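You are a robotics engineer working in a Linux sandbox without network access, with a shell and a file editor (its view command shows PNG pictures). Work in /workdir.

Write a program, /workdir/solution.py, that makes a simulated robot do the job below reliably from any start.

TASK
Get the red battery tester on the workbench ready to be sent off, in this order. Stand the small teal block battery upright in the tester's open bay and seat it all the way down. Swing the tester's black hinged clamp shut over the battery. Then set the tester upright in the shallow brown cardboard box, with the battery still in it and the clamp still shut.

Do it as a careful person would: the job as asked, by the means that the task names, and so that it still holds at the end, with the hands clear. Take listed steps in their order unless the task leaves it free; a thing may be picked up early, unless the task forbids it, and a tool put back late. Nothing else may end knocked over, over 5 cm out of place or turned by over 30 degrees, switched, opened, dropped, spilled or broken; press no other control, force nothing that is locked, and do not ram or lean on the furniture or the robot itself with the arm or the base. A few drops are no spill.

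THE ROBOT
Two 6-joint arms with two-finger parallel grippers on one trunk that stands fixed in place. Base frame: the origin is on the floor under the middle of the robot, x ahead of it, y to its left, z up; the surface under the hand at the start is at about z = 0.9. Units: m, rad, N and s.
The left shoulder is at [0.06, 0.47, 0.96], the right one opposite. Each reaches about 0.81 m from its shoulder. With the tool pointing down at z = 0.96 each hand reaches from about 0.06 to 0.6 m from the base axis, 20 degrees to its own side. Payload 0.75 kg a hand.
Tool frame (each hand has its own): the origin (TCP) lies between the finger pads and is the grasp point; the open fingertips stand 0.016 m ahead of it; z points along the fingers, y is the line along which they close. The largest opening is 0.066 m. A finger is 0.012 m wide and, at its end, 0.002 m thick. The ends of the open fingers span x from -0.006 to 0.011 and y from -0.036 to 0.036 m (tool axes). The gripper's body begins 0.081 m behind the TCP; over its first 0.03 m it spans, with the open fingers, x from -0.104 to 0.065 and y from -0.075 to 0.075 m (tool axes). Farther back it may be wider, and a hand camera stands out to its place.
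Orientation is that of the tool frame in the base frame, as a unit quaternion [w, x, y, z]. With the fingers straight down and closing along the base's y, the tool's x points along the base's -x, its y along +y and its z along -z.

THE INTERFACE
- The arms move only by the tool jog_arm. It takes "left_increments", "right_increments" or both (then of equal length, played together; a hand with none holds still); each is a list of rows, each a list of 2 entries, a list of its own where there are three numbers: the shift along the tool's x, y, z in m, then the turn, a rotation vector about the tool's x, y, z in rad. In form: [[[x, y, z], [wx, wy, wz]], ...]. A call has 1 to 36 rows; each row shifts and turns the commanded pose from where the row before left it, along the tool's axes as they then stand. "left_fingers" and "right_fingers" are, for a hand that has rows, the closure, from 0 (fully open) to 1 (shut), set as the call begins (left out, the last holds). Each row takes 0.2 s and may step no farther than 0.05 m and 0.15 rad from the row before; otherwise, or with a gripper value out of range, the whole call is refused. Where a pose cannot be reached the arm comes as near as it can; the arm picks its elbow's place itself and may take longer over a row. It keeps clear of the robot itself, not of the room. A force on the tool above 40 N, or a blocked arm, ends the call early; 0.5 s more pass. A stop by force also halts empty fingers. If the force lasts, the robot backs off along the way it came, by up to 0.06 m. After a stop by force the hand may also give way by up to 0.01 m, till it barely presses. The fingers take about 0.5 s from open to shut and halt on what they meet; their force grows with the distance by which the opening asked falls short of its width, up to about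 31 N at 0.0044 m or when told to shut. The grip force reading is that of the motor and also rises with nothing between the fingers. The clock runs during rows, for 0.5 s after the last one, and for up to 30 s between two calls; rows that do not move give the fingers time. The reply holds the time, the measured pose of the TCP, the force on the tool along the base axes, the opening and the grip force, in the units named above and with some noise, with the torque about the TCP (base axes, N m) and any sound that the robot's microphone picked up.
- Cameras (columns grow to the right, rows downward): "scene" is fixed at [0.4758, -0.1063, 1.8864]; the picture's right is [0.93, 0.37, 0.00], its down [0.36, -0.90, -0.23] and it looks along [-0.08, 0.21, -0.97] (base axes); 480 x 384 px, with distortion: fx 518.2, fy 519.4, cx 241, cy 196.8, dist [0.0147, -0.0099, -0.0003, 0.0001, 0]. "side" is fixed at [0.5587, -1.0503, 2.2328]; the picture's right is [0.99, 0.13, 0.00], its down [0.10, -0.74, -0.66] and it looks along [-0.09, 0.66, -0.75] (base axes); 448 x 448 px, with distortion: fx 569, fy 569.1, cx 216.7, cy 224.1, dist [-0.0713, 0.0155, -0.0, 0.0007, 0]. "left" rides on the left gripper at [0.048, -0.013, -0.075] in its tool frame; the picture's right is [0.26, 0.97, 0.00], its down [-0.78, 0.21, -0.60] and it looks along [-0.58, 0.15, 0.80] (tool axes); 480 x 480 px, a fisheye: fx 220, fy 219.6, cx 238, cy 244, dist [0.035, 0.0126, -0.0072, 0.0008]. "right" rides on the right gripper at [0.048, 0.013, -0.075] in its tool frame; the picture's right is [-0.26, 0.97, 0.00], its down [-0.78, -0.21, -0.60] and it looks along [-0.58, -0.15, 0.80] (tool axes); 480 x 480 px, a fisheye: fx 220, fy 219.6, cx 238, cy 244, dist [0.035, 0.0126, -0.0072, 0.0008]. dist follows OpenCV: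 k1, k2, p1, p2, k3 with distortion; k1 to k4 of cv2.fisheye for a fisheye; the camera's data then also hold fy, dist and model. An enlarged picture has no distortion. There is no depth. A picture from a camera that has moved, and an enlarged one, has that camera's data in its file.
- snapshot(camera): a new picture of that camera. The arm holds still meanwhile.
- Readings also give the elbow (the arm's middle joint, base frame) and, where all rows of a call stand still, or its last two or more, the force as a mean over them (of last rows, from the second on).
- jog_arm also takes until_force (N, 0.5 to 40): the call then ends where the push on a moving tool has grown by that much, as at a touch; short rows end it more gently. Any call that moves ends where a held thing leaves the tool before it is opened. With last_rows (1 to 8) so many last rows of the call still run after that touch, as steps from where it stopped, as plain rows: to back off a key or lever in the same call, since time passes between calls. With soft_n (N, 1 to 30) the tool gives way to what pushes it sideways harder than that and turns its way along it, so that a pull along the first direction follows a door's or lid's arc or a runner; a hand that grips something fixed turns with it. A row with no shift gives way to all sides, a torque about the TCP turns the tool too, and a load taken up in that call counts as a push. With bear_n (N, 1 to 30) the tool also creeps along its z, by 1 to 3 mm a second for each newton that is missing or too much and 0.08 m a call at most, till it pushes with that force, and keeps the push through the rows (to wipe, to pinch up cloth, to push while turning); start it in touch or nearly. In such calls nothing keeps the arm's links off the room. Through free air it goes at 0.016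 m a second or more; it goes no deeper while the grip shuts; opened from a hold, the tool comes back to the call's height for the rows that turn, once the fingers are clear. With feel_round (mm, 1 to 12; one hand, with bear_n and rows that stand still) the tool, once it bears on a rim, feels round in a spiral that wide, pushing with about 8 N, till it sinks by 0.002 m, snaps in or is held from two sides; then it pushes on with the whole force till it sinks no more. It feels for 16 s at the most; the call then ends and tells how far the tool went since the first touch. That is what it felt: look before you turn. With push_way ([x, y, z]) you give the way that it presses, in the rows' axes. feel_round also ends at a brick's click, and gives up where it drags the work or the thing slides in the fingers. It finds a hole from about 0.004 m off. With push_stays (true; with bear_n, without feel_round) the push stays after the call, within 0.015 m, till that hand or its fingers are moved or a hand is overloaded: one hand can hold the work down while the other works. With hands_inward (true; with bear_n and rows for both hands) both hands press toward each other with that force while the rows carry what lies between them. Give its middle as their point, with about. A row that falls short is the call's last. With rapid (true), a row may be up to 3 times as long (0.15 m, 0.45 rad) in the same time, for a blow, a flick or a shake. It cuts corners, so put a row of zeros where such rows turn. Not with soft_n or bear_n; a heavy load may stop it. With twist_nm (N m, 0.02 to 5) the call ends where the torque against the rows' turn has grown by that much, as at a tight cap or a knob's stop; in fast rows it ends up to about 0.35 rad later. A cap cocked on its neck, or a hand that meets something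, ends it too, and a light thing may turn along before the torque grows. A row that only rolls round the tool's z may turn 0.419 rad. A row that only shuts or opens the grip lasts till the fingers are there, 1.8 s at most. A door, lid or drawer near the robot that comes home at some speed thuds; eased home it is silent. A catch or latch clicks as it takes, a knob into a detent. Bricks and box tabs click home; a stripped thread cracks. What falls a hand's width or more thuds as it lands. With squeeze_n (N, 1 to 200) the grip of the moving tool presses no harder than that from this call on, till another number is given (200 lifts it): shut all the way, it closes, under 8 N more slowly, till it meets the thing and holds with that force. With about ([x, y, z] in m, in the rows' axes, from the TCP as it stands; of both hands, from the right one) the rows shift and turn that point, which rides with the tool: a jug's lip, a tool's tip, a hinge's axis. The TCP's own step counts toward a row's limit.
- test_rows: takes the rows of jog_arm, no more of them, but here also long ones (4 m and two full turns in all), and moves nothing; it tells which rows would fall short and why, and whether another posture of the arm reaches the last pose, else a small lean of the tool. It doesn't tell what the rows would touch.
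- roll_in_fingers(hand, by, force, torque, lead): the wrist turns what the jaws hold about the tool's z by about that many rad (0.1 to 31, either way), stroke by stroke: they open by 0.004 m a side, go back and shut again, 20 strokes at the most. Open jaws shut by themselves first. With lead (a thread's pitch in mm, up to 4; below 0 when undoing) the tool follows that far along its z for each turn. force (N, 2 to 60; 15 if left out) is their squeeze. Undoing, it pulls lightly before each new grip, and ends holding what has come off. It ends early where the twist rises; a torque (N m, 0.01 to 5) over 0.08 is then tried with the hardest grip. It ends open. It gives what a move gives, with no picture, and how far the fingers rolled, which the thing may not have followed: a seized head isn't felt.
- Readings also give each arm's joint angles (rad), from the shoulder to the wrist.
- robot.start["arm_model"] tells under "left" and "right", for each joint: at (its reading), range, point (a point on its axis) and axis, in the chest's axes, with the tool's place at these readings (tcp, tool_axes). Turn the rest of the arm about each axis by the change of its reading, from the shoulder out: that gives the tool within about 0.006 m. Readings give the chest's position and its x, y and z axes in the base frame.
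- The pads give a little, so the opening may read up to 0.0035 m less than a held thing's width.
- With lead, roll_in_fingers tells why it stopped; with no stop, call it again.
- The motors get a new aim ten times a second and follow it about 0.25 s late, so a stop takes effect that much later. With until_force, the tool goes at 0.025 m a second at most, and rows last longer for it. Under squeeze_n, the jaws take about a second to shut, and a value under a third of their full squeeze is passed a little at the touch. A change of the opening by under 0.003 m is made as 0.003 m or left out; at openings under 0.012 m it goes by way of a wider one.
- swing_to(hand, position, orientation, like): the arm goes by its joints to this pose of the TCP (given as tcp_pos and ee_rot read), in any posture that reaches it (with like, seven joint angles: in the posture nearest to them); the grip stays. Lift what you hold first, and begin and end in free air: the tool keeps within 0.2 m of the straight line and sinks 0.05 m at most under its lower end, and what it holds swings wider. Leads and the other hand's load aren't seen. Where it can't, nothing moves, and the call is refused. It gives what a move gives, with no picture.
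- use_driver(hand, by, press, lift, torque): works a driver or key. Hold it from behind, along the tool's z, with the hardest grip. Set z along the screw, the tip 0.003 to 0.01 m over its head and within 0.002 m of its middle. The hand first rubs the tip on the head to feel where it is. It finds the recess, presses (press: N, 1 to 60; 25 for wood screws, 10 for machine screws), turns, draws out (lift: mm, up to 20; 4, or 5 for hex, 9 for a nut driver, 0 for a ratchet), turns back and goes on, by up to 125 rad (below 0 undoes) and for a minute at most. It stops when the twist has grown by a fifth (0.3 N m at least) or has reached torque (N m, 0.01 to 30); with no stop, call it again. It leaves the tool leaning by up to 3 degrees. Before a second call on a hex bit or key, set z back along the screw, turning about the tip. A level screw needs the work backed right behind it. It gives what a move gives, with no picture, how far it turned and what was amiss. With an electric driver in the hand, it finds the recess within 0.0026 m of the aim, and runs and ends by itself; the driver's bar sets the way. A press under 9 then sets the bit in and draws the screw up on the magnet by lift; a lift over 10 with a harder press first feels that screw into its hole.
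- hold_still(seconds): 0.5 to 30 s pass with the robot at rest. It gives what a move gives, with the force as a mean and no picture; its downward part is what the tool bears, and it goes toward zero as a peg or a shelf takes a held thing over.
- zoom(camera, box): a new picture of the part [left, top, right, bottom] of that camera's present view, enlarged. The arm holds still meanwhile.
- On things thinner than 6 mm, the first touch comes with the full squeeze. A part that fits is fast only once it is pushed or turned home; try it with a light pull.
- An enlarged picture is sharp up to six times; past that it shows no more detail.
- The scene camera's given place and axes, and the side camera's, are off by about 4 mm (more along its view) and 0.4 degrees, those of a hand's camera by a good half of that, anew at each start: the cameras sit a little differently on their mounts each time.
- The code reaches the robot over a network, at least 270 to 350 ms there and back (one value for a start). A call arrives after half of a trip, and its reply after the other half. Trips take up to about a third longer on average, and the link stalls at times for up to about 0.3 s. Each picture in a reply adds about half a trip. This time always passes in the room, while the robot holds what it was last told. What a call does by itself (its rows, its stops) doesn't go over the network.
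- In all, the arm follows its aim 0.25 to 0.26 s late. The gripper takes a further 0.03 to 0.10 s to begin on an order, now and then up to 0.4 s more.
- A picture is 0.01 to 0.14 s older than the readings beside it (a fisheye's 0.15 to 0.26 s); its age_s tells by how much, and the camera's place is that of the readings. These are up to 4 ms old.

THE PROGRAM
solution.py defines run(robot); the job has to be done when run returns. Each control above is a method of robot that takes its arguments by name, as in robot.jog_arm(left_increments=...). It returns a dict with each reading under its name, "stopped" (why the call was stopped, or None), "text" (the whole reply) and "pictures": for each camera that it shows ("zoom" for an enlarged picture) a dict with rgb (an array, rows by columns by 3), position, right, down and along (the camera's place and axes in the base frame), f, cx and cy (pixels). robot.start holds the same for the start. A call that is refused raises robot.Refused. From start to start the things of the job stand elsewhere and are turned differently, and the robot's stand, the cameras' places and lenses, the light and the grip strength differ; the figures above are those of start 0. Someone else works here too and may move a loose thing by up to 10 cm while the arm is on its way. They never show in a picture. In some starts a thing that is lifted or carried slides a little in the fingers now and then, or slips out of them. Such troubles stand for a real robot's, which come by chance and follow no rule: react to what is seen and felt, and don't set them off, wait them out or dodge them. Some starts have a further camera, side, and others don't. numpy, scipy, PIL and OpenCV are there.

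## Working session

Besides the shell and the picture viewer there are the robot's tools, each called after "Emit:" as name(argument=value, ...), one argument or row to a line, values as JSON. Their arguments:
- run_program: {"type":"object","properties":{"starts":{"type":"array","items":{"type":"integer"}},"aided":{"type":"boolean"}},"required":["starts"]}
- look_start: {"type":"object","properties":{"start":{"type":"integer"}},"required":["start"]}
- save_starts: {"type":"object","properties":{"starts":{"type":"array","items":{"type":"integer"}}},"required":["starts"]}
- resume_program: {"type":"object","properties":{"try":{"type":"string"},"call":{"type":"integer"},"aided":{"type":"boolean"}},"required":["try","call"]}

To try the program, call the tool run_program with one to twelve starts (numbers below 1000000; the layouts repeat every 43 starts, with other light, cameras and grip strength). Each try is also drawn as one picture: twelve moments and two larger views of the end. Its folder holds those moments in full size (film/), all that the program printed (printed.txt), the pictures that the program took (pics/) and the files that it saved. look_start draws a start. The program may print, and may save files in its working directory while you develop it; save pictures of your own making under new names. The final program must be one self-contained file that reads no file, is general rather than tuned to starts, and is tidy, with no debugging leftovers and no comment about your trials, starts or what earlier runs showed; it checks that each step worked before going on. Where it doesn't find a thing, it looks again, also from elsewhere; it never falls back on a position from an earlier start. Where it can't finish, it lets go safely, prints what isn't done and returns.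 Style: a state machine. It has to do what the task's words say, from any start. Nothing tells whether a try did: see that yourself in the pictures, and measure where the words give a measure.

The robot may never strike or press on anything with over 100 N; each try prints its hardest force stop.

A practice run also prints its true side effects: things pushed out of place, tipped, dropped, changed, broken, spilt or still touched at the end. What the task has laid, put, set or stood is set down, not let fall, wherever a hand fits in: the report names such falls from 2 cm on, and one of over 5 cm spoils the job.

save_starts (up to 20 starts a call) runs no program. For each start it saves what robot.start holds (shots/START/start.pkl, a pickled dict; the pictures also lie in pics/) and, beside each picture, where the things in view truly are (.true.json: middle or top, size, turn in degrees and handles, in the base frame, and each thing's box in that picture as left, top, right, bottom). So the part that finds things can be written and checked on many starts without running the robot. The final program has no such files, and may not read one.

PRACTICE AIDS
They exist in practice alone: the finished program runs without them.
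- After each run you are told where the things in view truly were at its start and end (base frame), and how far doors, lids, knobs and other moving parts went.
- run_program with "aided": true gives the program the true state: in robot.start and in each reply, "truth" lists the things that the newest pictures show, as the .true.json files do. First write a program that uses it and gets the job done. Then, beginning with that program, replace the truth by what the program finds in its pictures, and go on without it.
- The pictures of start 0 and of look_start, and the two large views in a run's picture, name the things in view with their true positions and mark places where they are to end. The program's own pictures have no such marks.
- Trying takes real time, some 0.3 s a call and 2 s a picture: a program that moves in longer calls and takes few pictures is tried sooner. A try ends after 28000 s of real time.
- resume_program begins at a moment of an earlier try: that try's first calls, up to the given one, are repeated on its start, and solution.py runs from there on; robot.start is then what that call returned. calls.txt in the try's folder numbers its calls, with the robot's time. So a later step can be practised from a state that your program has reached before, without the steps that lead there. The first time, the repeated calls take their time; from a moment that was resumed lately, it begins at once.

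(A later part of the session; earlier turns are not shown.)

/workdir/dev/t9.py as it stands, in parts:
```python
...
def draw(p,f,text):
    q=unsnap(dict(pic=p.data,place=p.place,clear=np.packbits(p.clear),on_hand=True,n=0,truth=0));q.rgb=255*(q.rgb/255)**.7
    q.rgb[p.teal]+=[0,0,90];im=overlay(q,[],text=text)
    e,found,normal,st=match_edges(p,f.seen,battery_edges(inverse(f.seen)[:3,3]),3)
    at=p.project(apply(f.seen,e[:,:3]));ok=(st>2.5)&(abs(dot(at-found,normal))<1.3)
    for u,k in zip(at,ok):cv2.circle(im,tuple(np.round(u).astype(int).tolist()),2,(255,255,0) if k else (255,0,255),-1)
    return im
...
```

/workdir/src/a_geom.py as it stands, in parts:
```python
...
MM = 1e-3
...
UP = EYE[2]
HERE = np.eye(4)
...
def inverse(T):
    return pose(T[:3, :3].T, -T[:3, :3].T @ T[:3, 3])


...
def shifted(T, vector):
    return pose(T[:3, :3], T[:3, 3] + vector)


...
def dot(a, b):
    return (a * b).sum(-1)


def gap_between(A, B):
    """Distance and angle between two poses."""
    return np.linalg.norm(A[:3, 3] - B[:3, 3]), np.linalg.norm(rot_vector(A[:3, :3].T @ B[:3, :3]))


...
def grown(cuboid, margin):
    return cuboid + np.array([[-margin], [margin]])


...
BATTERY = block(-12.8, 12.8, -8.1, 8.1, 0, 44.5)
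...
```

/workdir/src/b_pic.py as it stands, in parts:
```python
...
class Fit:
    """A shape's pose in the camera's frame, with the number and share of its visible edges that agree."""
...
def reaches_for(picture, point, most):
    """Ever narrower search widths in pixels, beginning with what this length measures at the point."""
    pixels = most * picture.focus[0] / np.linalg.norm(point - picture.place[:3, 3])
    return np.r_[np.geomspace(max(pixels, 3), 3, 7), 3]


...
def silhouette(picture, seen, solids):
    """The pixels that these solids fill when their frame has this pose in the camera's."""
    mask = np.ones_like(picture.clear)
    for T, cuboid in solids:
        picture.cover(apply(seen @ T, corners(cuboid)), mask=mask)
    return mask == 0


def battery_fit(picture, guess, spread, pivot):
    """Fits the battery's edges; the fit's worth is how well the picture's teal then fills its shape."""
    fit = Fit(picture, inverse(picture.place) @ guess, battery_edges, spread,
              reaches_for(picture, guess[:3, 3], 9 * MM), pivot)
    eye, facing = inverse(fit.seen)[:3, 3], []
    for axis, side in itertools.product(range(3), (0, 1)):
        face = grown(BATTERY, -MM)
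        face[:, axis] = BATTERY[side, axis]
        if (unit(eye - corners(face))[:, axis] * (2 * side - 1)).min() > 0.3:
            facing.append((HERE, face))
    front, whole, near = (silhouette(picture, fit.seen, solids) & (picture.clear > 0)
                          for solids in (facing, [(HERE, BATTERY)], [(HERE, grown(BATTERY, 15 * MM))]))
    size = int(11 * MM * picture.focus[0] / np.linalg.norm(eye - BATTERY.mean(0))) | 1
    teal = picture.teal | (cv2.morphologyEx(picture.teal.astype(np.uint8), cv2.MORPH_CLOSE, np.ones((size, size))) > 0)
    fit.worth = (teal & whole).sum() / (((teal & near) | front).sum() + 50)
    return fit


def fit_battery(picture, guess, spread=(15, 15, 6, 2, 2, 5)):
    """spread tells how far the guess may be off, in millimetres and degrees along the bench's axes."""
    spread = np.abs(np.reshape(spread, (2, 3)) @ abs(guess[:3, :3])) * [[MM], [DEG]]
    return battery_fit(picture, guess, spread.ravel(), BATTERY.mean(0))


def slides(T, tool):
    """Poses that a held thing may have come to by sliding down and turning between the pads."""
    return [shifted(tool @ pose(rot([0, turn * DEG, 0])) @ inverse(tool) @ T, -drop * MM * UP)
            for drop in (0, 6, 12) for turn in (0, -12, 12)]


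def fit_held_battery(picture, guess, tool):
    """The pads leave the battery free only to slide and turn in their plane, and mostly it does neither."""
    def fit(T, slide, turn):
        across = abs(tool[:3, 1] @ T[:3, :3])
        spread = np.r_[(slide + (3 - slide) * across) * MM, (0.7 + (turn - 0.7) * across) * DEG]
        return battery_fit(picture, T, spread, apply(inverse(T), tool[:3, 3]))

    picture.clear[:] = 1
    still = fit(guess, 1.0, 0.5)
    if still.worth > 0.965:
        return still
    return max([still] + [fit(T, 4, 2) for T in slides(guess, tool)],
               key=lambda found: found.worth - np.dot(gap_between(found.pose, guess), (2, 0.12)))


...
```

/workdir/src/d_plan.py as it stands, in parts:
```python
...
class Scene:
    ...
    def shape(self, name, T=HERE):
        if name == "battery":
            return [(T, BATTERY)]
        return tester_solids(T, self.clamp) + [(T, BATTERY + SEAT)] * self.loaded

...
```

View /workdir/pics/a.png

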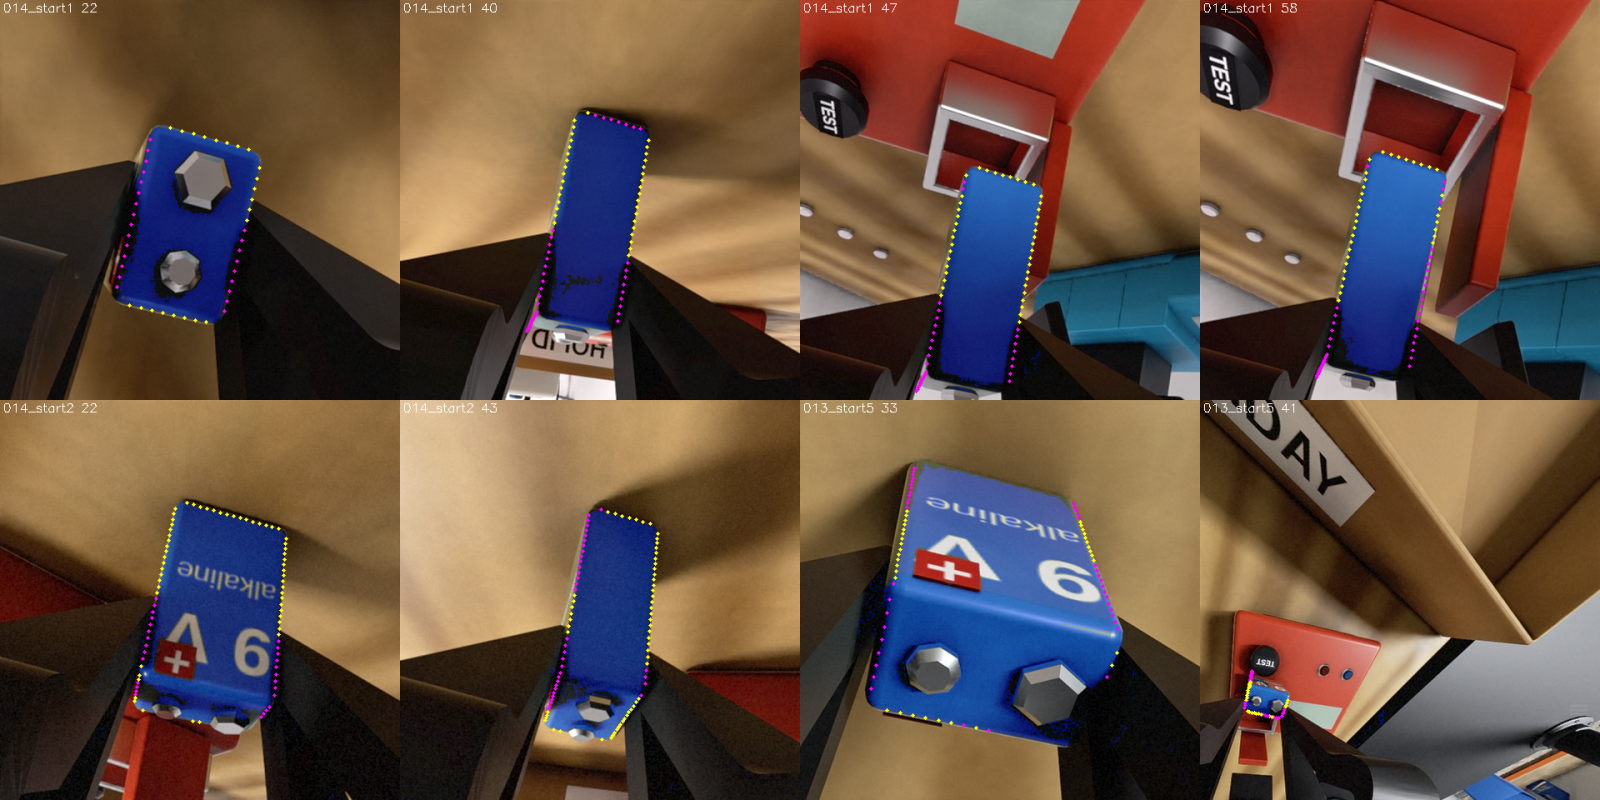

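```bash
cd /workdir && python3 - <<'E'
p='src/b_pic.py';s=open(p).read()
s=s.replace('''    size = int(11 * MM * picture.focus[0] / np.linalg.norm(eye - BATTERY.mean(0))) | 1
    teal = picture.teal | (cv2.morphologyEx(picture.teal.astype(np.uint8), cv2.MORPH_CLOSE, np.ones((size, size))) > 0)
''','''    teal = teal_body(picture, guess[:3, 3])
''')
s=s.replace('''def battery_fit(''','''def teal_body(picture, point):
    """The teal of a battery near this point, without specks and with its print filled in."""
    teal, scale = picture.teal.astype(np.uint8), picture.focus[0] / np.linalg.norm(point - picture.place[:3, 3])
    for operation, size in ((cv2.MORPH_OPEN, 1.2 * MM), (cv2.MORPH_CLOSE, 13 * MM)):
        teal = cv2.morphologyEx(teal, operation, np.ones((int(size * scale) | 1,) * 2))
    return teal > 0


def battery_fit(''')
open(p,'w').write(s)
E
cd dev; sed -i 's/q.rgb\[p.teal\]/q.rgb[teal_body(p,f.pose[:3,3])]/' t9.py;  python3 t9.py 014_start1 014_start2:22,49,122 014_start4 013_start5:33,84 013_start6:22 012_start3 013_start2:22,54
```

```text
014_start1
  h-0t-30 #22 0.99 d[-1  0  0] r0/0; #24 0.98 d[-1  0 -1] r0/0; #26 0.99 d[-1  0 -1] r0/16;
  h-0t45 #40 0.96 d[0 1 0] r0/2; #42 0.97 d[0 0 0] r0/2; #47 0.97 d[1 0 0] r0/3; #50 0.96 d[1 0 3] r1/6; #55 0.97 d[1 0 5] r2/7; #58 0.97 d[1 0 5] r2/8;
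014_start2
  h90t30 #22 0.99 d[ 0 -3 -1] r10/0; #24 0.98 d[ 0 -2  0] r10/1; #28 0.97 d[ 0 -4  6] r9/1;
  h-0t30 #43 0.97 d[0 0 0] r-1/1; #45 0.97 d[0 0 0] r-1/1; #49 0.98 d[-1  0 -2] r9/5; #52 0.98 d[-1  0 -2] r9/5; #56 0.98 d[-1  0 -2] r9/4; #61 0.98 d[-1  0 -3] r9/5; #65 0.98 d[ 0  0 -3] r9/5; #69 0.98 d[ 0  0 -3] r9/5; #73 0.98 d[ 0  0 -3] r9/5; #79 0.99 d[ 0  0 -3] r9/3;
  h-0t30 #106 0.96 d[1 0 0] r0/1; #108 0.97 d[0 0 0] r-0/1; #112 0.98 d[-1  0 -3] r10/3; #115 0.98 d[-1  0 -3] r10/2; #119 0.88 d[-1  0 -3] r9/2; #122 0.89 d[-1  0 -2] r8/3; #125 0.95 d[0 0 5] r9/2; #130 0.89 d[-1  0  4] r9/3;
014_start4
  h180t45 #21 0.98 d[ 0 -1 -2] r-0/2; #23 0.98 d[ 0 -1 -2] r-0/3;
013_start5
  h90t-0 #33 0.97 d[-1  1 -2] r-2/0; #35 0.97 d[-1  3 14] r-2/7; #39 0.95 d[ 0  0 23] r-2/9; #41 0.88 d[-1  0 23] r-2/10; #45 0.97 d[-1  1 22] r-2/10; #46 0.97 d[-1  1 22] r-1/10; #47 0.97 d[-1  1 22] r-1/10;
  h-0t30 #71 0.91 d[ 2  2 -5] r11/1; #73 0.93 d[ 2  2 -5] r10/1; #78 0.90 d[ 2  2 -5] r10/5; #80 0.93 d[ 2  2 -5] r10/4; #84 0.88 d[ 2  2 -5] r10/2; #87 0.93 d[ 2  2 -5] r10/4; #90 0.93 d[ 2  2 -5] r10/2;
013_start6
  h90t15 #20 0.98 d[ 1  1 -2] r0/0; #22 0.97 d[ 1  1 -2] r0/0; #27 0.79 d[ 1 -1 -1] r11/0; #29 0.80 d[ 1 -2 -4] r23/1; #31 0.81 d[ 1 -2 -3] r23/1;
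012_start3
  h90t20 #20 0.90 d[-2  1 -1] r-0/0; #22 0.94 d[-2  3  2] r-11/0; #26 0.92 d[-2  1 -1] r1/0; #28 0.92 d[-2  1 -1] r1/1; #32 0.88 d[-2  1 -1] r1/1; #34 0.87 d[-2  1 -1] r1/1;
013_start2
  h90t30 #20 0.98 d[ 0  0 -3] r11/0; #22 0.97 d[ 0  0 -3] r11/1; #26 0.97 d[ 0  0 -3] r11/0;
  h-0t30 #41 0.98 d[ 1  0 -1] r0/0; #43 0.97 d[ 1  0 -1] r-0/1; #46 0.85 d[ 1  0 -2] r11/0; #48 0.87 d[ 0  0 -2] r11/2; #52 0.89 d[ 0  0 -3] r10/4; #54 0.83 d[ 0  0 -3] r10/3; #56 0.91 d[ 0  0 -3] r10/3;
```

View /workdir/pics/a.png

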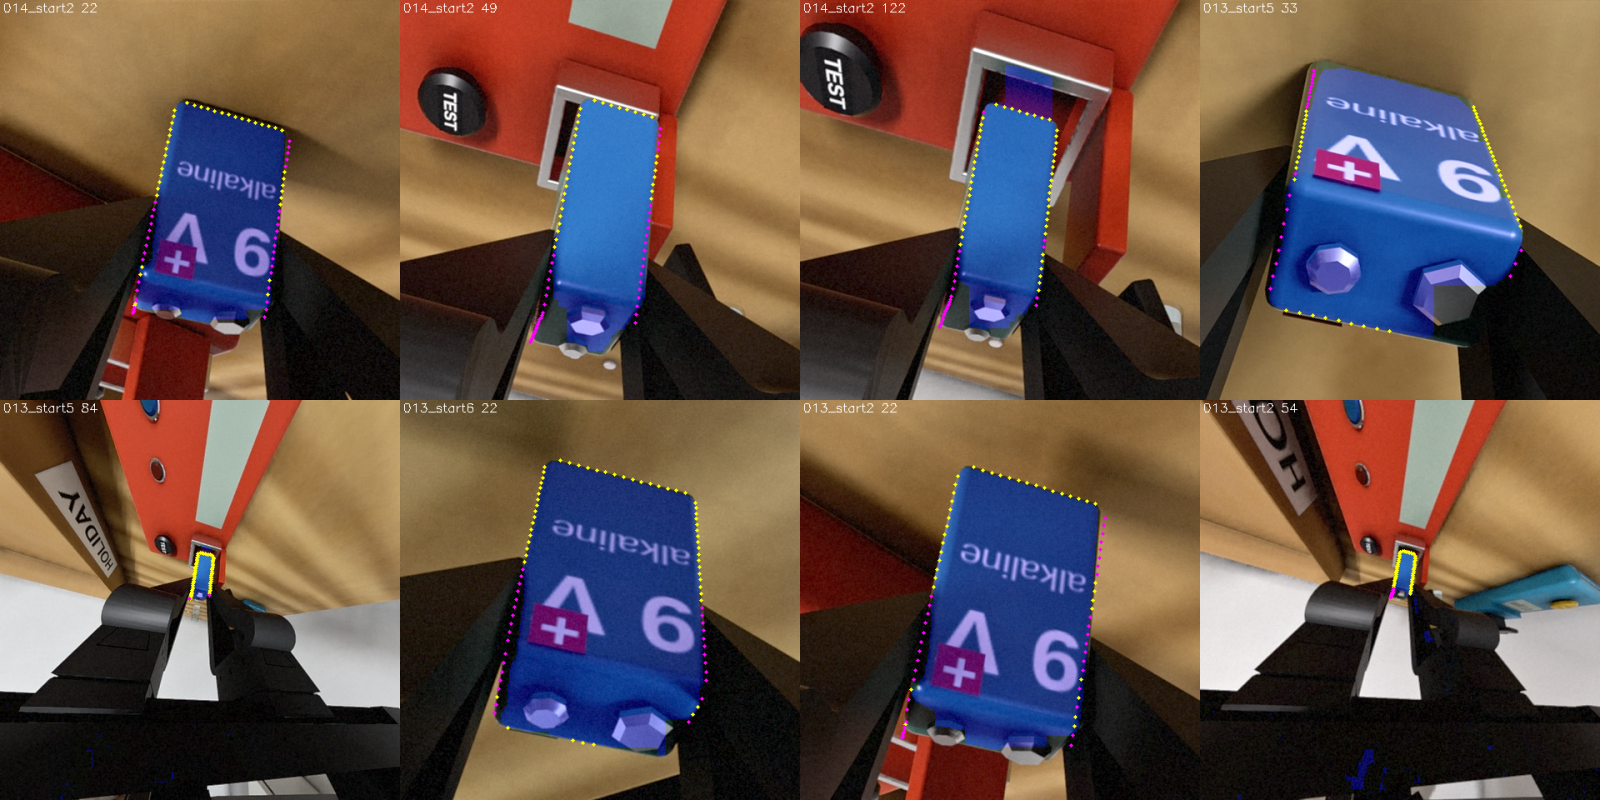

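```bash
cd /workdir && python3 - <<'E'
p='src/b_pic.py';s=open(p).read()
a=s.index('def teal_body');b=s.index('def fit_battery')
s=s[:a]+'''def battery_fit(picture, guess, spread, pivot):
    """Fits the battery's edges; the fit's worth is mostly how well the picture's teal then fills its shape."""
    fit = Fit(picture, inverse(picture.place) @ guess, battery_edges, spread,
              reaches_for(picture, guess[:3, 3], 9 * MM), pivot)
    eye = inverse(fit.seen)[:3, 3] - BATTERY.mean(0)
    axis = np.argmax((abs(eye) - np.ptp(BATTERY, axis=0) / 2) / np.ptp(BATTERY, axis=0))
    face = grown(BATTERY, -MM)
    face[:, axis] = BATTERY[int(eye[axis] > 0), axis]
    front, whole, near = (silhouette(picture, fit.seen, [(HERE, part)]) & (picture.clear > 0)
                          for part in (face, BATTERY, grown(BATTERY, 15 * MM)))
    speck, letter = (np.ones((int(size * picture.focus[0] / np.linalg.norm(eye)) | 1,) * 2) for size in (0.0012, 0.013))
    teal = cv2.morphologyEx(picture.teal.astype(np.uint8), cv2.MORPH_OPEN, speck)
    filled = (cv2.morphologyEx(teal * whole, cv2.MORPH_CLOSE, letter) > 0) & whole
    fit.worth = 0.8 * filled.sum() / ((filled | front | (teal > 0) & near).sum() + 50) + 0.2 * fit.share
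    return fit


'''+s[b:]
s=s.replace('''    if still.worth > 0.965:
        return still
    return max([still] + [fit(T, 4, 2) for T in slides(guess, tool)],
               key=lambda found: found.worth - np.dot(gap_between(found.pose, guess), (2, 0.12)))''','''    moved = [fit(shifted(guess, -drop * MM * UP), 4, 4) for drop in (0, 7, 14)]
    return max([still] + moved, key=lambda found: found.worth + 0.025 * (found is still)
               - np.dot(gap_between(found.pose, guess), (2, 0.15)))''')
open(p,'w').write(s)
E
cd dev; sed -i 's/q.rgb\[teal_body(p,f.pose\[:3,3\])\]+=\[0,0,90\];//' t9.py;  python3 t9.py 014_start1:58 014_start2:28,49,122 014_start4 013_start5:35,39 013_start6:22 012_start3 013_start2:22; grep -A22 "take battery h90t-0" ../runs/013_start5/dbg.txt | cut -c1-150
```

```text
014_start1
  h-0t-30 #22 0.89 d[-1  0  0] r0/0; #24 0.87 d[-1  0 -1] r0/0; #26 0.90 d[-1  0 -1] r0/16;
  h-0t45 #40 0.86 d[0 1 0] r0/2; #42 0.88 d[0 0 0] r0/2; #47 0.89 d[1 0 0] r0/3; #50 0.87 d[2 0 2] r0/6; #55 0.87 d[3 0 3] r1/7; #58 0.86 d[2 0 4] r1/8;
014_start2
  h90t30 #22 0.91 d[ 0 -1  0] r-0/0; #24 0.93 d[0 0 1] r-0/1; #28 0.94 d[ 0 -1  7] r-0/1;
  h-0t30 #43 0.93 d[0 0 0] r-0/1; #45 0.93 d[-1  0  0] r-0/1; #49 0.89 d[0 0 0] r-0/5; #52 0.90 d[0 0 0] r-0/5; #56 0.91 d[ 0  0 -1] r-0/4; #61 0.93 d[ 0  0 -1] r-1/5; #65 0.94 d[ 0  0 -1] r-1/5; #69 0.94 d[ 0  0 -1] r-1/5; #73 0.95 d[ 0  1 -1] r-1/5; #79 0.91 d[ 0  0 -1] r-1/3;
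  h-0t30 #106 0.92 d[1 0 0] r0/1; #108 0.92 d[0 0 0] r-0/1; #112 0.90 d[0 0 0] r-0/3; #115 0.92 d[ 0  0 -1] r-0/2; #119 0.91 d[0 0 0] r-0/2; #122 0.91 d[ 0  0 -1] r-0/3; #125 0.89 d[1 0 1] r-0/2; #130 0.90 d[1 0 1] r-0/3;
014_start4
  h180t45 #21 0.87 d[ 0 -1 -2] r-0/2; #23 0.87 d[ 0 -1 -2] r-0/3;
013_start5
  h90t-0 #33 0.92 d[-1  1 -2] r-2/0; #35 0.85 d[-1  3 14] r-3/7; #39 0.88 d[ 0  1 21] r-4/9; #41 0.80 d[-1  1 21] r-4/10; #45 0.82 d[-1  2 21] r-4/10; #46 0.83 d[-1  2 21] r-4/10; #47 0.84 d[-1  2 21] r-4/10;
  h-0t30 #71 0.91 d[ 4  2 -4] r-1/1; #73 0.90 d[ 4  2 -4] r-1/1; #78 0.90 d[ 4  2 -4] r-1/5; #80 0.90 d[ 4  2 -3] r-1/4; #84 0.90 d[ 4  2 -3] r-1/2; #87 0.92 d[ 4  2 -3] r-1/4; #90 0.91 d[ 3  2 -3] r-1/2;
013_start6
  h90t15 #20 0.91 d[ 1  1 -2] r0/0; #22 0.92 d[ 1  1 -2] r0/0; #27 0.91 d[1 0 2] r3/0; #29 0.82 d[ 1 -1  2] r3/1; #31 0.87 d[ 1 -1  2] r3/1;
012_start3
  h90t20 #20 0.89 d[-2  0 -1] r0/0; #22 0.93 d[-2  1 -1] r0/0; #26 0.93 d[-2  1 -1] r0/0; #28 0.93 d[-2  1 -1] r0/1; #32 0.92 d[-2  1 -1] r0/1; #34 0.93 d[-2  2 -1] r0/1;
013_start2
  h90t30 #20 0.93 d[ 0  1 -1] r-0/0; #22 0.93 d[ 0  1 -1] r-0/1; #26 0.92 d[ 0  1 -1] r0/0;
  h-0t30 #41 0.89 d[ 1  0 -1] r0/0; #43 0.91 d[ 1  0 -1] r-0/1; #46 0.87 d[ 2  0 -1] r0/0; #48 0.89 d[ 2  1 -1] r0/2; #52 0.88 d[ 2  0 -1] r0/4; #54 0.89 d[ 2  0 -1] r0/3; #56 0.90 d[ 2  0 -1] r0/3;
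 take battery h90t-0
   .13 t28 n22 p[389 277 93] e[1 0 1] q[-12 -5] op50/0 t[407 114 39]9/0 a[388 272 24]-10/0 cl115  
   fit_battery #14 0.57 58 (385,280,-5.8 y-10 l0.6)
!!! the battery is not seen where it was
== LET_GO T(406,113,0.0 y9 l0.0) B(388,274,0.0 y-9 l0.0) cl115 loadedFalse skew[0.2 2.1 -0.6] off[-4 7 0]
== SURVEY T(406,113,0.0 y9 l0.0) B(388,274,0.0 y-9 l0.0) cl115 loadedFalse skew[0.2 2.1 -0.6] off[-4 7 0]
   .15 t33 n16 p[365 261 284] e[-1 -0 4] q[20 2] op66/0 t[407 114 39]9/0 a[388 272 24]-10/0 cl115  
   search_tester #16 0.80 385 (406,113,0.1 y9 l0.2)
   search_tester #17 0.82 358 (413,114,1.2 y9 l0.4)
   search_tester #18 0.87 342 (407,117,-2.0 y9 l0.3)
   .19 t39 n8 p[363 129 208] e[1 -1 -4] q[-9 5] op66/0 t[407 114 39]9/0 a[388 272 24]-10/0 cl115  
   fit_tester #20 0.91 380 (406,112,0.8 y9 l1.2)
   clamp_angle 110 0.51
   fit_tester #20 0.84 402 (405,113,0.7 y9 l0.3)
   clamp_angle 112 0.51
   fit_tester #20 0.84 401 (405,113,0.7 y9 l0.3)
   search_box (500,-98,0.0 y0 l0.0) 0.23
   .22 t44 n12 p[370 70 309] e[0 -1 -0] q[-5 1] op66/0 t[407 114 39]9/0 a[388 272 24]-10/0 cl115  
   search_box (500,-98,0.0 y0 l0.0) 0.29
   .24 t50 n11 p[379 278 157] e[-1 1 2] q[16 -10] op66/0 t[407 114 39]9/0 a[388 272 24]-10/0 cl115  
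   search_battery #25 0.87 89 (388,274,-7.1 y170 l0.4)
   marked_way_round (388,274,-7.1 y-10 l0.4) 0.63
   find_obstacles [680 284 18 11 54] [602 404 58 100 54] [749 456 10 21 30] [498 574 180 28 54] [598 396 50 96 126] [514 424 22 11 78] [486 574 168 28
--
 take battery h90t-0
   .27 t58 n22 p[387 277 90] e[-1 0 -2] q[-10 -7] op50/0 t[407 114 39]9/0 a[388 272 24]-10/0 cl115  
   fit_battery #28 0.72 73 (384,279,-6.2 y-9 l1.6)
   .29 t61 n6 p[384 281 64] e[-1 -1 0] q[-11 -7] op50/0 t[407 114 39]9/0 a[388 272 24]-10/0 cl115  
   fit_battery #30 0.91 93 (385,278,0.6 y-10 l1.0)
   .31 t63 n5 p[386 282 41] e[1 1 -1] q[-11 -3] op50/0 t[407 114 39]9/0 a[388 272 24]-10/0 cl115  
   .32 t65 n4 p[386 282 40] e[0 1 -2] q[-9 -4] op25/31 t[407 114 39]9/0 a[389 272 24]-10/0 cl115  
   fit_battery #33 0.96 50 (386,278,-1.0 y-11 l1.6)
   tip in load [-0.4 0.8 25.3] turn [0 -2 -0]
   .34 t68 n5 p[387 281 61] e[1 -1 1] q[28 6] op25/31 t[407 114 39]9/0 a[391 271 28]-11/7 cl115  
   fit_battery #35 0.54 32 (390,275,19.4 y-12 l6.3)
   tip in load [-1.7 3.7 26.1] turn [3 -5 -1]
== SEAT_BATTERY T(406,113,0.0 y9 l0.0) B(385,278,0.0 y-10 l0.0) cl115 loadedFalse skew[0.5 2.2 -0.5] off[-5 6 5]
   .36 t72 n11 p[318 321 221] e[-0 -0 3] q[24 0] op25/31 t[407 114 39]9/0 a[321 311 188]-11/6 cl115  
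   .37 t74 n10 p[381 176 213] e[0 1 -3] q[-10 9] op25/31 t[407 114 39]9/0 a[384 167 178]9/9 cl115  
   .38 t77 n9 p[438 120 108] e[-1 -1 -1] q[-7 8] op25/31 t[407 114 39]9/0 a[442 111 74]9/9 cl115  
   fit_battery #39 0.61 33 (437,113,65.4 y9 l3.6)
   tip in load [-0.2 1.9 27.5] turn [1 -3 -2]
   fit_tester #39 0.95 139 (404,118,-0.5 y10 l1.5)
   foot in bay (-1,-35,35.2 y-1 l5.0)
   .40 t80 n6 p[430 151 95] e[-0 -1 -4] q[37 -8] op25/31 t[403 139 39]16/0 a[435 144 59]11/10 cl115  ['heard: click']
   fit_battery #41 0.54 43 (425,151,53.8 y10 l11.4)
   tip in load [7.2 -0.0 25.3] turn [9 -11 -1]
```

View /workdir/pics/a.png

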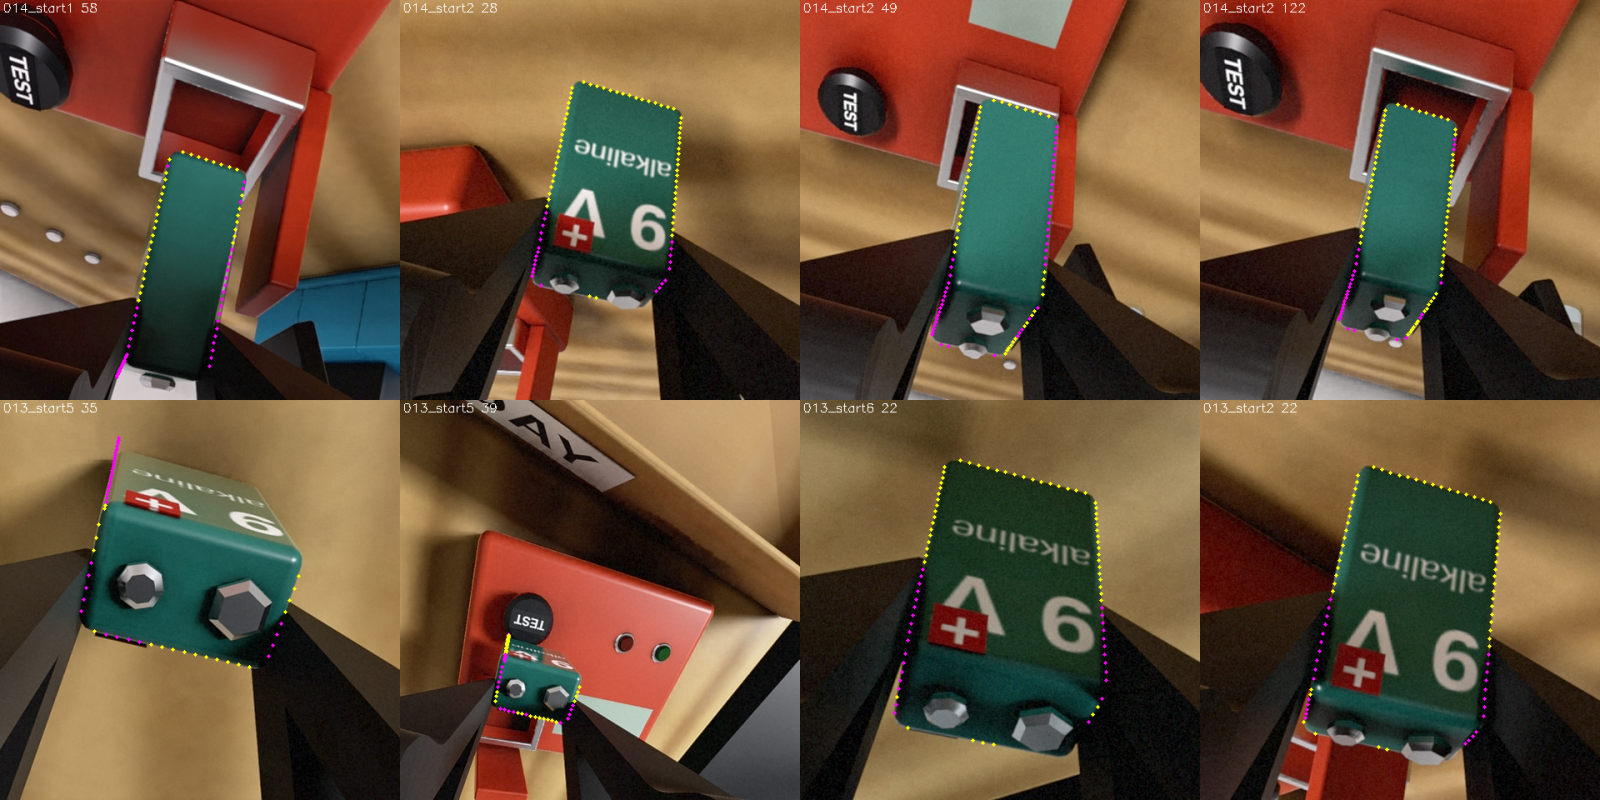

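```bash
cd /workdir && sed -n 24,60p runs/014_start4/dbg.txt | cut -c1-170; echo; grep -n -A22 "take tester" runs/013_start6/dbg.txt | cut -c1-170 | head -60; cat runs/014_start4/printed.txt | tail -5
```

```text
== TAKE_BATTERY T(442,159,0.0 y-176 l0.0) B(482,361,0.0 y-122 l0.0) cl115 loadedFalse skew[-2.7 1.5 -3.4] off[-1 10 1]
 choose h180t45
 take battery h180t45
   .15 t34 n32 p[459 321 85] e[0 -2 5] q[-5 -11] op40/0 t[447 154 39]-176/0 a[476 356 24]-122/0 cl115  
   best_fit #16 0.55 66 (483,350,5.1 y-122 l2.9)
   .17 t37 n5 p[469 330 61] e[-0 0 0] q[-8 -7] op40/0 t[447 154 39]-176/0 a[476 356 24]-122/0 cl115  
   best_fit #18 0.53 59 (481,351,0.1 y-118 l2.7)
   .19 t40 n5 p[477 343 46] e[1 -0 1] q[-9 8] op40/0 t[447 154 39]-176/0 a[476 356 24]-122/0 cl115  
   .20 t42 n4 p[477 343 46] e[2 -0 1] q[-2 -1] op16/30 t[447 154 39]-176/0 a[479 354 24]-112/2 cl115  
   fit_held_battery #21 0.62 46 (482,351,1.4 y-118 l0.4)
   tip in load [-0.4 -1.0 31.0] turn [1 -0 0]
   .22 t44 n5 p[476 344 63] e[-1 1 -2] q[32 8] op16/30 t[447 154 39]-176/0 a[477 355 41]-112/3 cl115  
   fit_held_battery #23 0.66 49 (481,351,19.3 y-119 l0.3)
   tip in load [-1.0 -1.2 30.6] turn [1 -0 -1]
== SEAT_BATTERY T(442,159,0.0 y-176 l0.0) B(479,351,0.0 y-118 l0.0) cl115 loadedFalse skew[-2.7 1.5 -3.4] off[-1 10 -4]
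   .24 t47 n5 p[446 353 95] e[-1 -0 1] q[27 -3] op16/30 t[447 154 39]-176/0 a[448 363 73]-112/3 cl115  
   .25 t50 n14 p[412 250 104] e[40 121 -8] q[-24 63] op0/24 t[447 154 39]-176/0 a[453 276 8]-109/90 cl115 stopped in row 6 (left hand): the held thing left the tool; the 
!!! the arm stopped short (stopped in row 6 (left hand): the held thing left the tool; the commanded pose is now the measured one)
== LET_GO T(442,159,0.0 y-176 l0.0) B(479,351,0.0 y-118 l0.0) cl115 loadedFalse skew[-2.7 1.5 -3.4] off[-1 10 -4]
   .26 t52 n4 p[412 250 105] e[41 121 -7] q[0 -0] op30/0 t[447 154 39]-176/0 a[453 276 8]-109/90 cl115  
   .27 t54 n8 p[381 232 151] e[-2 3 1] q[24 14] op30/0 t[447 154 39]-176/0 a[453 276 8]-109/90 cl115  
== SURVEY T(442,159,0.0 y-176 l0.0) B(479,351,0.0 y-118 l0.0) cl115 loadedFalse skew[-2.7 1.5 -3.4] off[-1 10 -4]
   .28 t57 n11 p[365 262 280] e[-0 1 0] q[-22 28] op66/0 t[447 154 39]-176/0 a[453 276 8]-109/90 cl115  
   search_tester #29 0.89 350 (442,159,0.5 y-176 l0.1)
   search_tester #30 0.30 141 (458,267,0.2 y77 l0.0)
   search_tester #31 0.83 369 (454,145,0.7 y-176 l4.8)
   .32 t64 n14 p[412 210 209] e[2 1 1] q[-18 5] op66/0 t[447 154 39]-176/0 a[453 276 8]-109/90 cl115  
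   fit_tester #33 0.95 403 (443,157,-3.3 y-176 l0.6)
   clamp_angle 112 0.67
   fit_tester #33 0.86 418 (443,157,-3.5 y-175 l1.1)
   clamp_angle 112 0.63
   fit_tester #33 0.86 418 (443,157,-3.5 y-175 l1.1)
   search_box (498,-92,0.0 y0 l0.0) 0.33
   .35 t68 n7 p[331 118 269] e[-3 -0 2] q[8 6] op66/0 t[447 154 39]-176/0 a[453 276 8]-109/90 cl115  
   search_box (488,-92,0.0 y0 l0.0) 0.26
   .37 t73 n11 p[463 265 156] e[2 -1 -2] q[-15 15] op66/0 t[447 154 39]-176/0 a[453 276 8]-109/90 cl115  
   search_battery #38 0.86 86 (437,286,7.3 y70 l88.5)

90: take tester h-90t35
91-   .47 t100 n20 p[372 170 96] e[1 -4 3] q[-5 -12] op56/0 t[422 130 39]82/0 a[402 167 54]81/0 cl1  
92-   fit_tester #48 0.15 47 (418,134,-1.2 y82 l3.6)
93-   search_tester #48 0.89 280 (409,119,2.8 y80 l1.2)
94-   .49 t103 n5 p[373 162 69] e[-0 0 -1] q[-5 -9] op56/0 t[422 130 39]82/0 a[402 167 54]81/0 cl1  
95-   fit_tester #50 0.69 188 (409,121,0.4 y80 l0.2)
96-   search_tester #50 0.70 191 (409,121,0.4 y80 l0.2)
97-   .51 t106 n5 p[385 160 52] e[-1 0 0] q[-9 11] op56/0 t[422 130 39]82/0 a[402 167 54]81/0 cl1  
98-   .52 t108 n4 p[386 158 52] e[1 -1 1] q[-2 0] op40/33 t[423 129 40]82/0 a[403 166 54]81/0 cl1  
99-   fit_tester #53 0.64 139 (410,119,-0.1 y80 l0.8)
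100-   tip in load [33.7 23.4 38.1] turn [-1 1 -0]
101-   .54 t110 n5 p[385 161 69] e[-1 3 -3] q[31 12] op26/32 t[420 132 40]83/0 a[400 169 54]82/0 cl1  
102-   .55 t111 n1 p[386 160 71] e[-1 2 -2] q[10 19] op26/33 t[420 131 41]83/1 a[400 168 56]82/0 cl2  
103-   fit_tester #56 0.07 13 (408,120,19.5 y81 l2.7)
104-!!! the tester does not sit right in the fingers
105-== LET_GO T(409,121,0.0 y80 l0.0) BNone cl0 loadedTrue skew[2.2 2.9 -1.4] off[-2 1 -3]
106-   .57 t114 n4 p[387 159 73] e[0 1 0] q[9 15] op56/0 t[420 131 39]82/0 a[402 168 54]81/0 cl1  
107-   .58 t116 n8 p[358 163 125] e[-0 -2 2] q[26 16] op56/0 t[420 131 39]82/0 a[402 168 54]81/0 cl1  
108-== SURVEY T(409,121,0.0 y80 l0.0) BNone cl0 loadedTrue skew[2.2 2.9 -1.4] off[-2 1 -3]
109-   .59 t119 n9 p[362 261 282] e[-4 -1 2] q[-20 22] op66/0 t[420 131 39]82/0 a[402 168 54]81/0 cl1  
110-   search_tester #60 0.80 290 (418,128,-0.2 y82 l0.1)
111-   search_tester #61 0.30 131 (439,224,0.6 y77 l0.1)
112-   search_tester #62 0.85 267 (419,132,0.1 y81 l2.0)
--
127: take tester h-90t30
128-   .68 t140 n13 p[371 169 97] e[2 -0 2] q[-13 -2] op56/0 t[420 131 39]82/0 a[402 168 54]81/0 cl1  ['heard: click']
129-   fit_tester #69 0.28 82 (408,128,3.8 y79 l0.8)
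130-   search_tester #69 0.88 253 (405,115,4.2 y79 l1.4)
131-   .70 t143 n5 p[373 158 70] e[1 0 -1] q[-9 -5] op56/0 t[420 131 39]82/0 a[402 168 54]81/0 cl1  
132-   fit_tester #71 0.85 224 (405,117,0.6 y79 l0.2)
133-   .72 t145 n5 p[382 155 50] e[-1 -1 -2] q[-6 -2] op56/0 t[420 131 39]82/0 a[402 168 54]81/0 cl1  
134-   .73 t146 n1 p[383 154 51] e[-0 -2 -1] q[27 5] op56/0 t[420 131 39]82/0 a[402 168 54]81/0 cl1  
135-   .74 t147 n1 p[384 156 53] e[1 0 2] q[30 -5] op56/0 t[420 131 39]82/0 a[402 168 54]81/0 cl1  
136-   .75 t149 n4 p[384 157 54] e[1 2 2] q[30 -7] op40/33 t[421 133 40]82/0 a[403 170 54]81/0 cl1  
137-   fit_tester #76 0.73 151 (405,119,0.2 y79 l0.6)
138-   tip in load [33.7 22.3 38.5] turn [-1 0 -1]
139-   .77 t152 n5 p[383 157 69] e[-1 -0 -5] q[38 12] op40/33 t[419 132 54]81/1 a[401 169 69]81/1 cl1  
140-   fit_tester #78 0.72 148 (403,119,14.6 y79 l0.5)
141-   tip in load [33.7 22.2 38.5] turn [-0 0 -1]
142-== BOX_TESTER T(405,117,0.0 y79 l0.0) BNone cl0 loadedTrue skew[1.8 3.0 -2.5] off[-5 -5 -4]
143- put (401,-65,4.0 y11 l0.0)
144-   .79 t155 n8 p[360 178 187] e[-1 -0 2] q[33 13] op40/33 t[394 152 171]81/1 a[377 189 186]81/1 cl1  
145-   .80 t158 n13 p[415 -7 183] e[4 1 -1] q[3 7] op40/32 t[396 -32 165]12/0 a[425 -2 180]11/0 cl1  
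146-   .81 t160 n1 p[411 -7 177] e[0 1 -6] q[47 -7] op40/34 t[392 -31 160]12/1 a[421 -2 174]11/1 cl1  
147-   .82 t161 n3 p[411 -9 181] e[0 -1 -3] q[49 5] op40/33 t[392 -34 164]12/0 a[421 -5 178]11/0 cl1  
148-   .83 t164 n8 p[430 -31 88] e[2 1 10] q[1 -6] op40/33 t[411 -57 69]12/2 a[440 -28 85]11/2 cl1  
149-   .84 t165 n2 p[428 -33 76] e[-1 -1 -2] q[5 -9] op40/33 t[409 -58 58]12/3 a[438 -29 73]11/3 cl1  
Not done: seating the battery in the bay; shutting the clamp; setting the tester in the box
```

```bash
cd /workdir && sed -n 24,48p runs/014_start2/dbg.txt | cut -c1-170;  sed -n 66,118p runs/014_start2/dbg.txt | grep -v "fit_\|tip in" | cut -c1-170
```

```text
== SHIFT T(537,119,0.0 y9 l0.0) B(531,207,0.0 y-143 l0.0) cl115 loadedFalse skew[4.4 1.1 -1.5] off[-7 -2 5]
 take battery h90t30
   .16 t32 n15 p[513 230 86] e[-0 -1 2] q[-10 -3] op50/0 t[543 118 39]10/0 a[536 210 24]-145/0 cl115  
   best_fit #17 0.94 99 (534,210,8.6 y-142 l0.7)
   .18 t35 n5 p[524 221 59] e[0 -1 -1] q[-7 10] op50/0 t[543 118 39]10/0 a[536 210 24]-145/0 cl115  
   best_fit #19 0.80 83 (532,211,1.0 y-142 l3.1)
   .20 t37 n4 p[530 215 41] e[0 1 0] q[-8 11] op50/0 t[543 118 39]10/0 a[536 210 24]-145/0 cl115  
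   .21 t39 n4 p[531 214 41] e[1 0 1] q[-7 8] op25/31 t[543 118 39]10/0 a[538 210 24]-145/0 cl115  
   fit_held_battery #22 0.78 49 (535,210,-0.8 y-142 l0.5)
   tip in load [0.0 0.4 26.9] turn [0 -0 -0]
   .23 t42 n5 p[531 214 59] e[-1 -0 -3] q[36 3] op25/31 t[543 118 39]10/0 a[537 210 41]-144/1 cl115  
   fit_held_battery #24 0.81 51 (533,210,16.2 y-142 l0.4)
   tip in load [-0.1 0.5 27.1] turn [0 0 -0]
 put (441,207,0.0 y-105 l0.0)
   .25 t44 n3 p[530 214 67] e[-0 0 -1] q[35 8] op25/31 t[543 118 39]10/0 a[537 211 47]-144/1 cl115  
   .26 t46 n8 p[416 210 72] e[-0 -1 5] q[22 -5] op25/31 t[543 118 39]10/0 a[426 208 52]-123/0 cl115  
   .27 t48 n5 p[436 209 66] e[-1 1 -2] q[-13 16] op25/31 t[543 118 39]10/0 a[447 208 47]-107/1 cl115  
   fit_held_battery #28 0.63 42 (437,209,20.8 y-105 l1.1)
   tip in load [-0.2 3.5 29.5] turn [-0 0 -0]
   .29 t51 n3 p[439 207 57] e[-0 -0 1] q[-11 -7] op25/30 t[543 118 39]10/0 a[450 206 38]-107/0 cl115  
 lower (439,208,44.8 y165 l149.5)
   .30 t52 n4 p[439 207 45] e[0 -0 -0] q[-10 -7] op25/32 t[543 118 39]10/0 a[451 206 26]-107/1 cl115  
   .31 t54 n2 p[440 208 43] e[1 -0 2] q[-15 -5] op25/30 t[543 118 39]10/0 a[451 206 24]-107/1 cl115  
   .32 t55 n2 p[440 208 43] e[1 -0 4] q[-22 -5] op25/31 t[543 118 39]10/0 a[451 206 24]-107/1 cl115  
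   .33 t57 n4 p[439 209 36] e[-0 1 -3] q[-9 -6] op50/0 t[543 118 39]10/0 a[452 205 24]-107/0 cl115  
== SEAT_BATTERY T(537,119,0.0 y9 l0.0) B(449,202,0.0 y-102 l0.0) cl115 loadedFalse skew[4.4 1.1 -1.5] off[-7 -2 -5]
   .46 t81 n5 p[450 206 114] e[0 0 -1] q[33 13] op16/31 t[543 118 39]10/0 a[454 205 91]-104/1 cl115  
   .47 t84 n12 p[533 130 120] e[-0 -0 2] q[-3 9] op16/31 t[543 118 39]10/0 a[541 129 101]-46/3 cl115  
   .48 t87 n9 p[529 141 122] e[0 -0 -0] q[-3 10] op16/31 t[543 118 39]10/0 a[539 142 109]9/5 cl115  
   foot in bay (-29,1,46.0 y-1 l0.2)
   .51 t91 n6 p[557 146 110] e[-1 0 -0] q[-6 16] op16/30 t[543 118 39]10/0 a[566 147 88]10/5 cl115  
   foot in bay (-1,-0,26.7 y0 l0.9)
   .54 t94 n3 p[560 145 98] e[2 -2 -5] q[55 -34] op16/31 t[543 118 39]10/0 a[569 146 75]10/5 cl115  
   .55 t95 n1 p[557 148 102] e[-0 1 -0] q[44 -12] op16/31 t[543 118 39]10/0 a[567 148 79]10/5 cl115  
   foot in bay (-0,2,17.6 y-0 l0.8)
   .58 t98 n1 p[557 146 105] e[-1 -1 2] q[4 8] op16/31 t[543 118 39]10/0 a[567 146 82]10/5 cl115  
   .59 t99 n1 p[559 147 106] e[0 -0 4] q[5 -7] op16/31 t[543 118 39]10/0 a[568 147 83]10/5 cl115  
   .60 t100 n1 p[559 148 99] e[0 1 -3] q[22 -19] op16/31 t[543 118 39]10/0 a[568 148 76]10/5 cl115  
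   foot in bay (0,1,13.8 y-0 l0.6)
   .63 t103 n1 p[558 147 100] e[-0 1 -3] q[45 2] op16/31 t[543 118 39]10/0 a[568 147 77]10/5 cl115  
   .64 t104 n1 p[558 146 105] e[-0 -0 2] q[44 -3] op16/30 t[543 118 39]10/0 a[568 146 82]10/5 cl115  
   foot in bay (0,-1,21.3 y0 l0.1)
   .67 t107 n1 p[557 146 103] e[-0 -1 1] q[45 -21] op16/31 t[543 118 39]10/0 a[567 146 79]10/5 cl115  
   .68 t108 n1 p[557 148 102] e[-0 1 -1] q[40 -9] op16/31 t[543 118 39]10/0 a[567 147 77]10/5 cl115  
   foot in bay (-0,2,16.1 y-0 l0.2)
   .71 t111 n1 p[558 147 108] e[1 1 5] q[-2 5] op16/31 t[543 118 39]10/0 a[568 147 85]10/5 cl115  
   .72 t112 n1 p[557 146 103] e[-0 0 -0] q[-0 -8] op16/31 t[543 118 39]10/0 a[567 146 79]10/5 cl115  
   foot in bay (-1,-1,16.2 y-0 l0.2)
!!! the battery could not be brought over the bay
== LET_GO T(537,119,0.0 y10 l0.0) B(449,202,0.0 y-102 l0.0) cl115 loadedFalse skew[4.7 2.2 -1.5] off[-7 -2 3]
   .75 t115 n5 p[557 145 119] e[0 -2 -2] q[3 3] op16/31 t[543 118 39]10/0 a[567 145 97]10/5 cl115  
 put (449,202,0.0 y-102 l0.0)
   .76 t119 n12 p[408 90 118] e[-0 3 1] q[31 -5] op16/31 t[543 118 39]10/0 a[417 90 91]-50/4 cl115  
   .77 t122 n11 p[449 210 115] e[-0 0 0] q[-6 12] op16/31 t[543 118 39]10/0 a[454 211 85]-103/3 cl115  
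   .78 t124 n4 p[450 210 80] e[1 -0 0] q[-4 -7] op16/32 t[543 118 39]10/0 a[454 211 51]-104/3 cl115  
```

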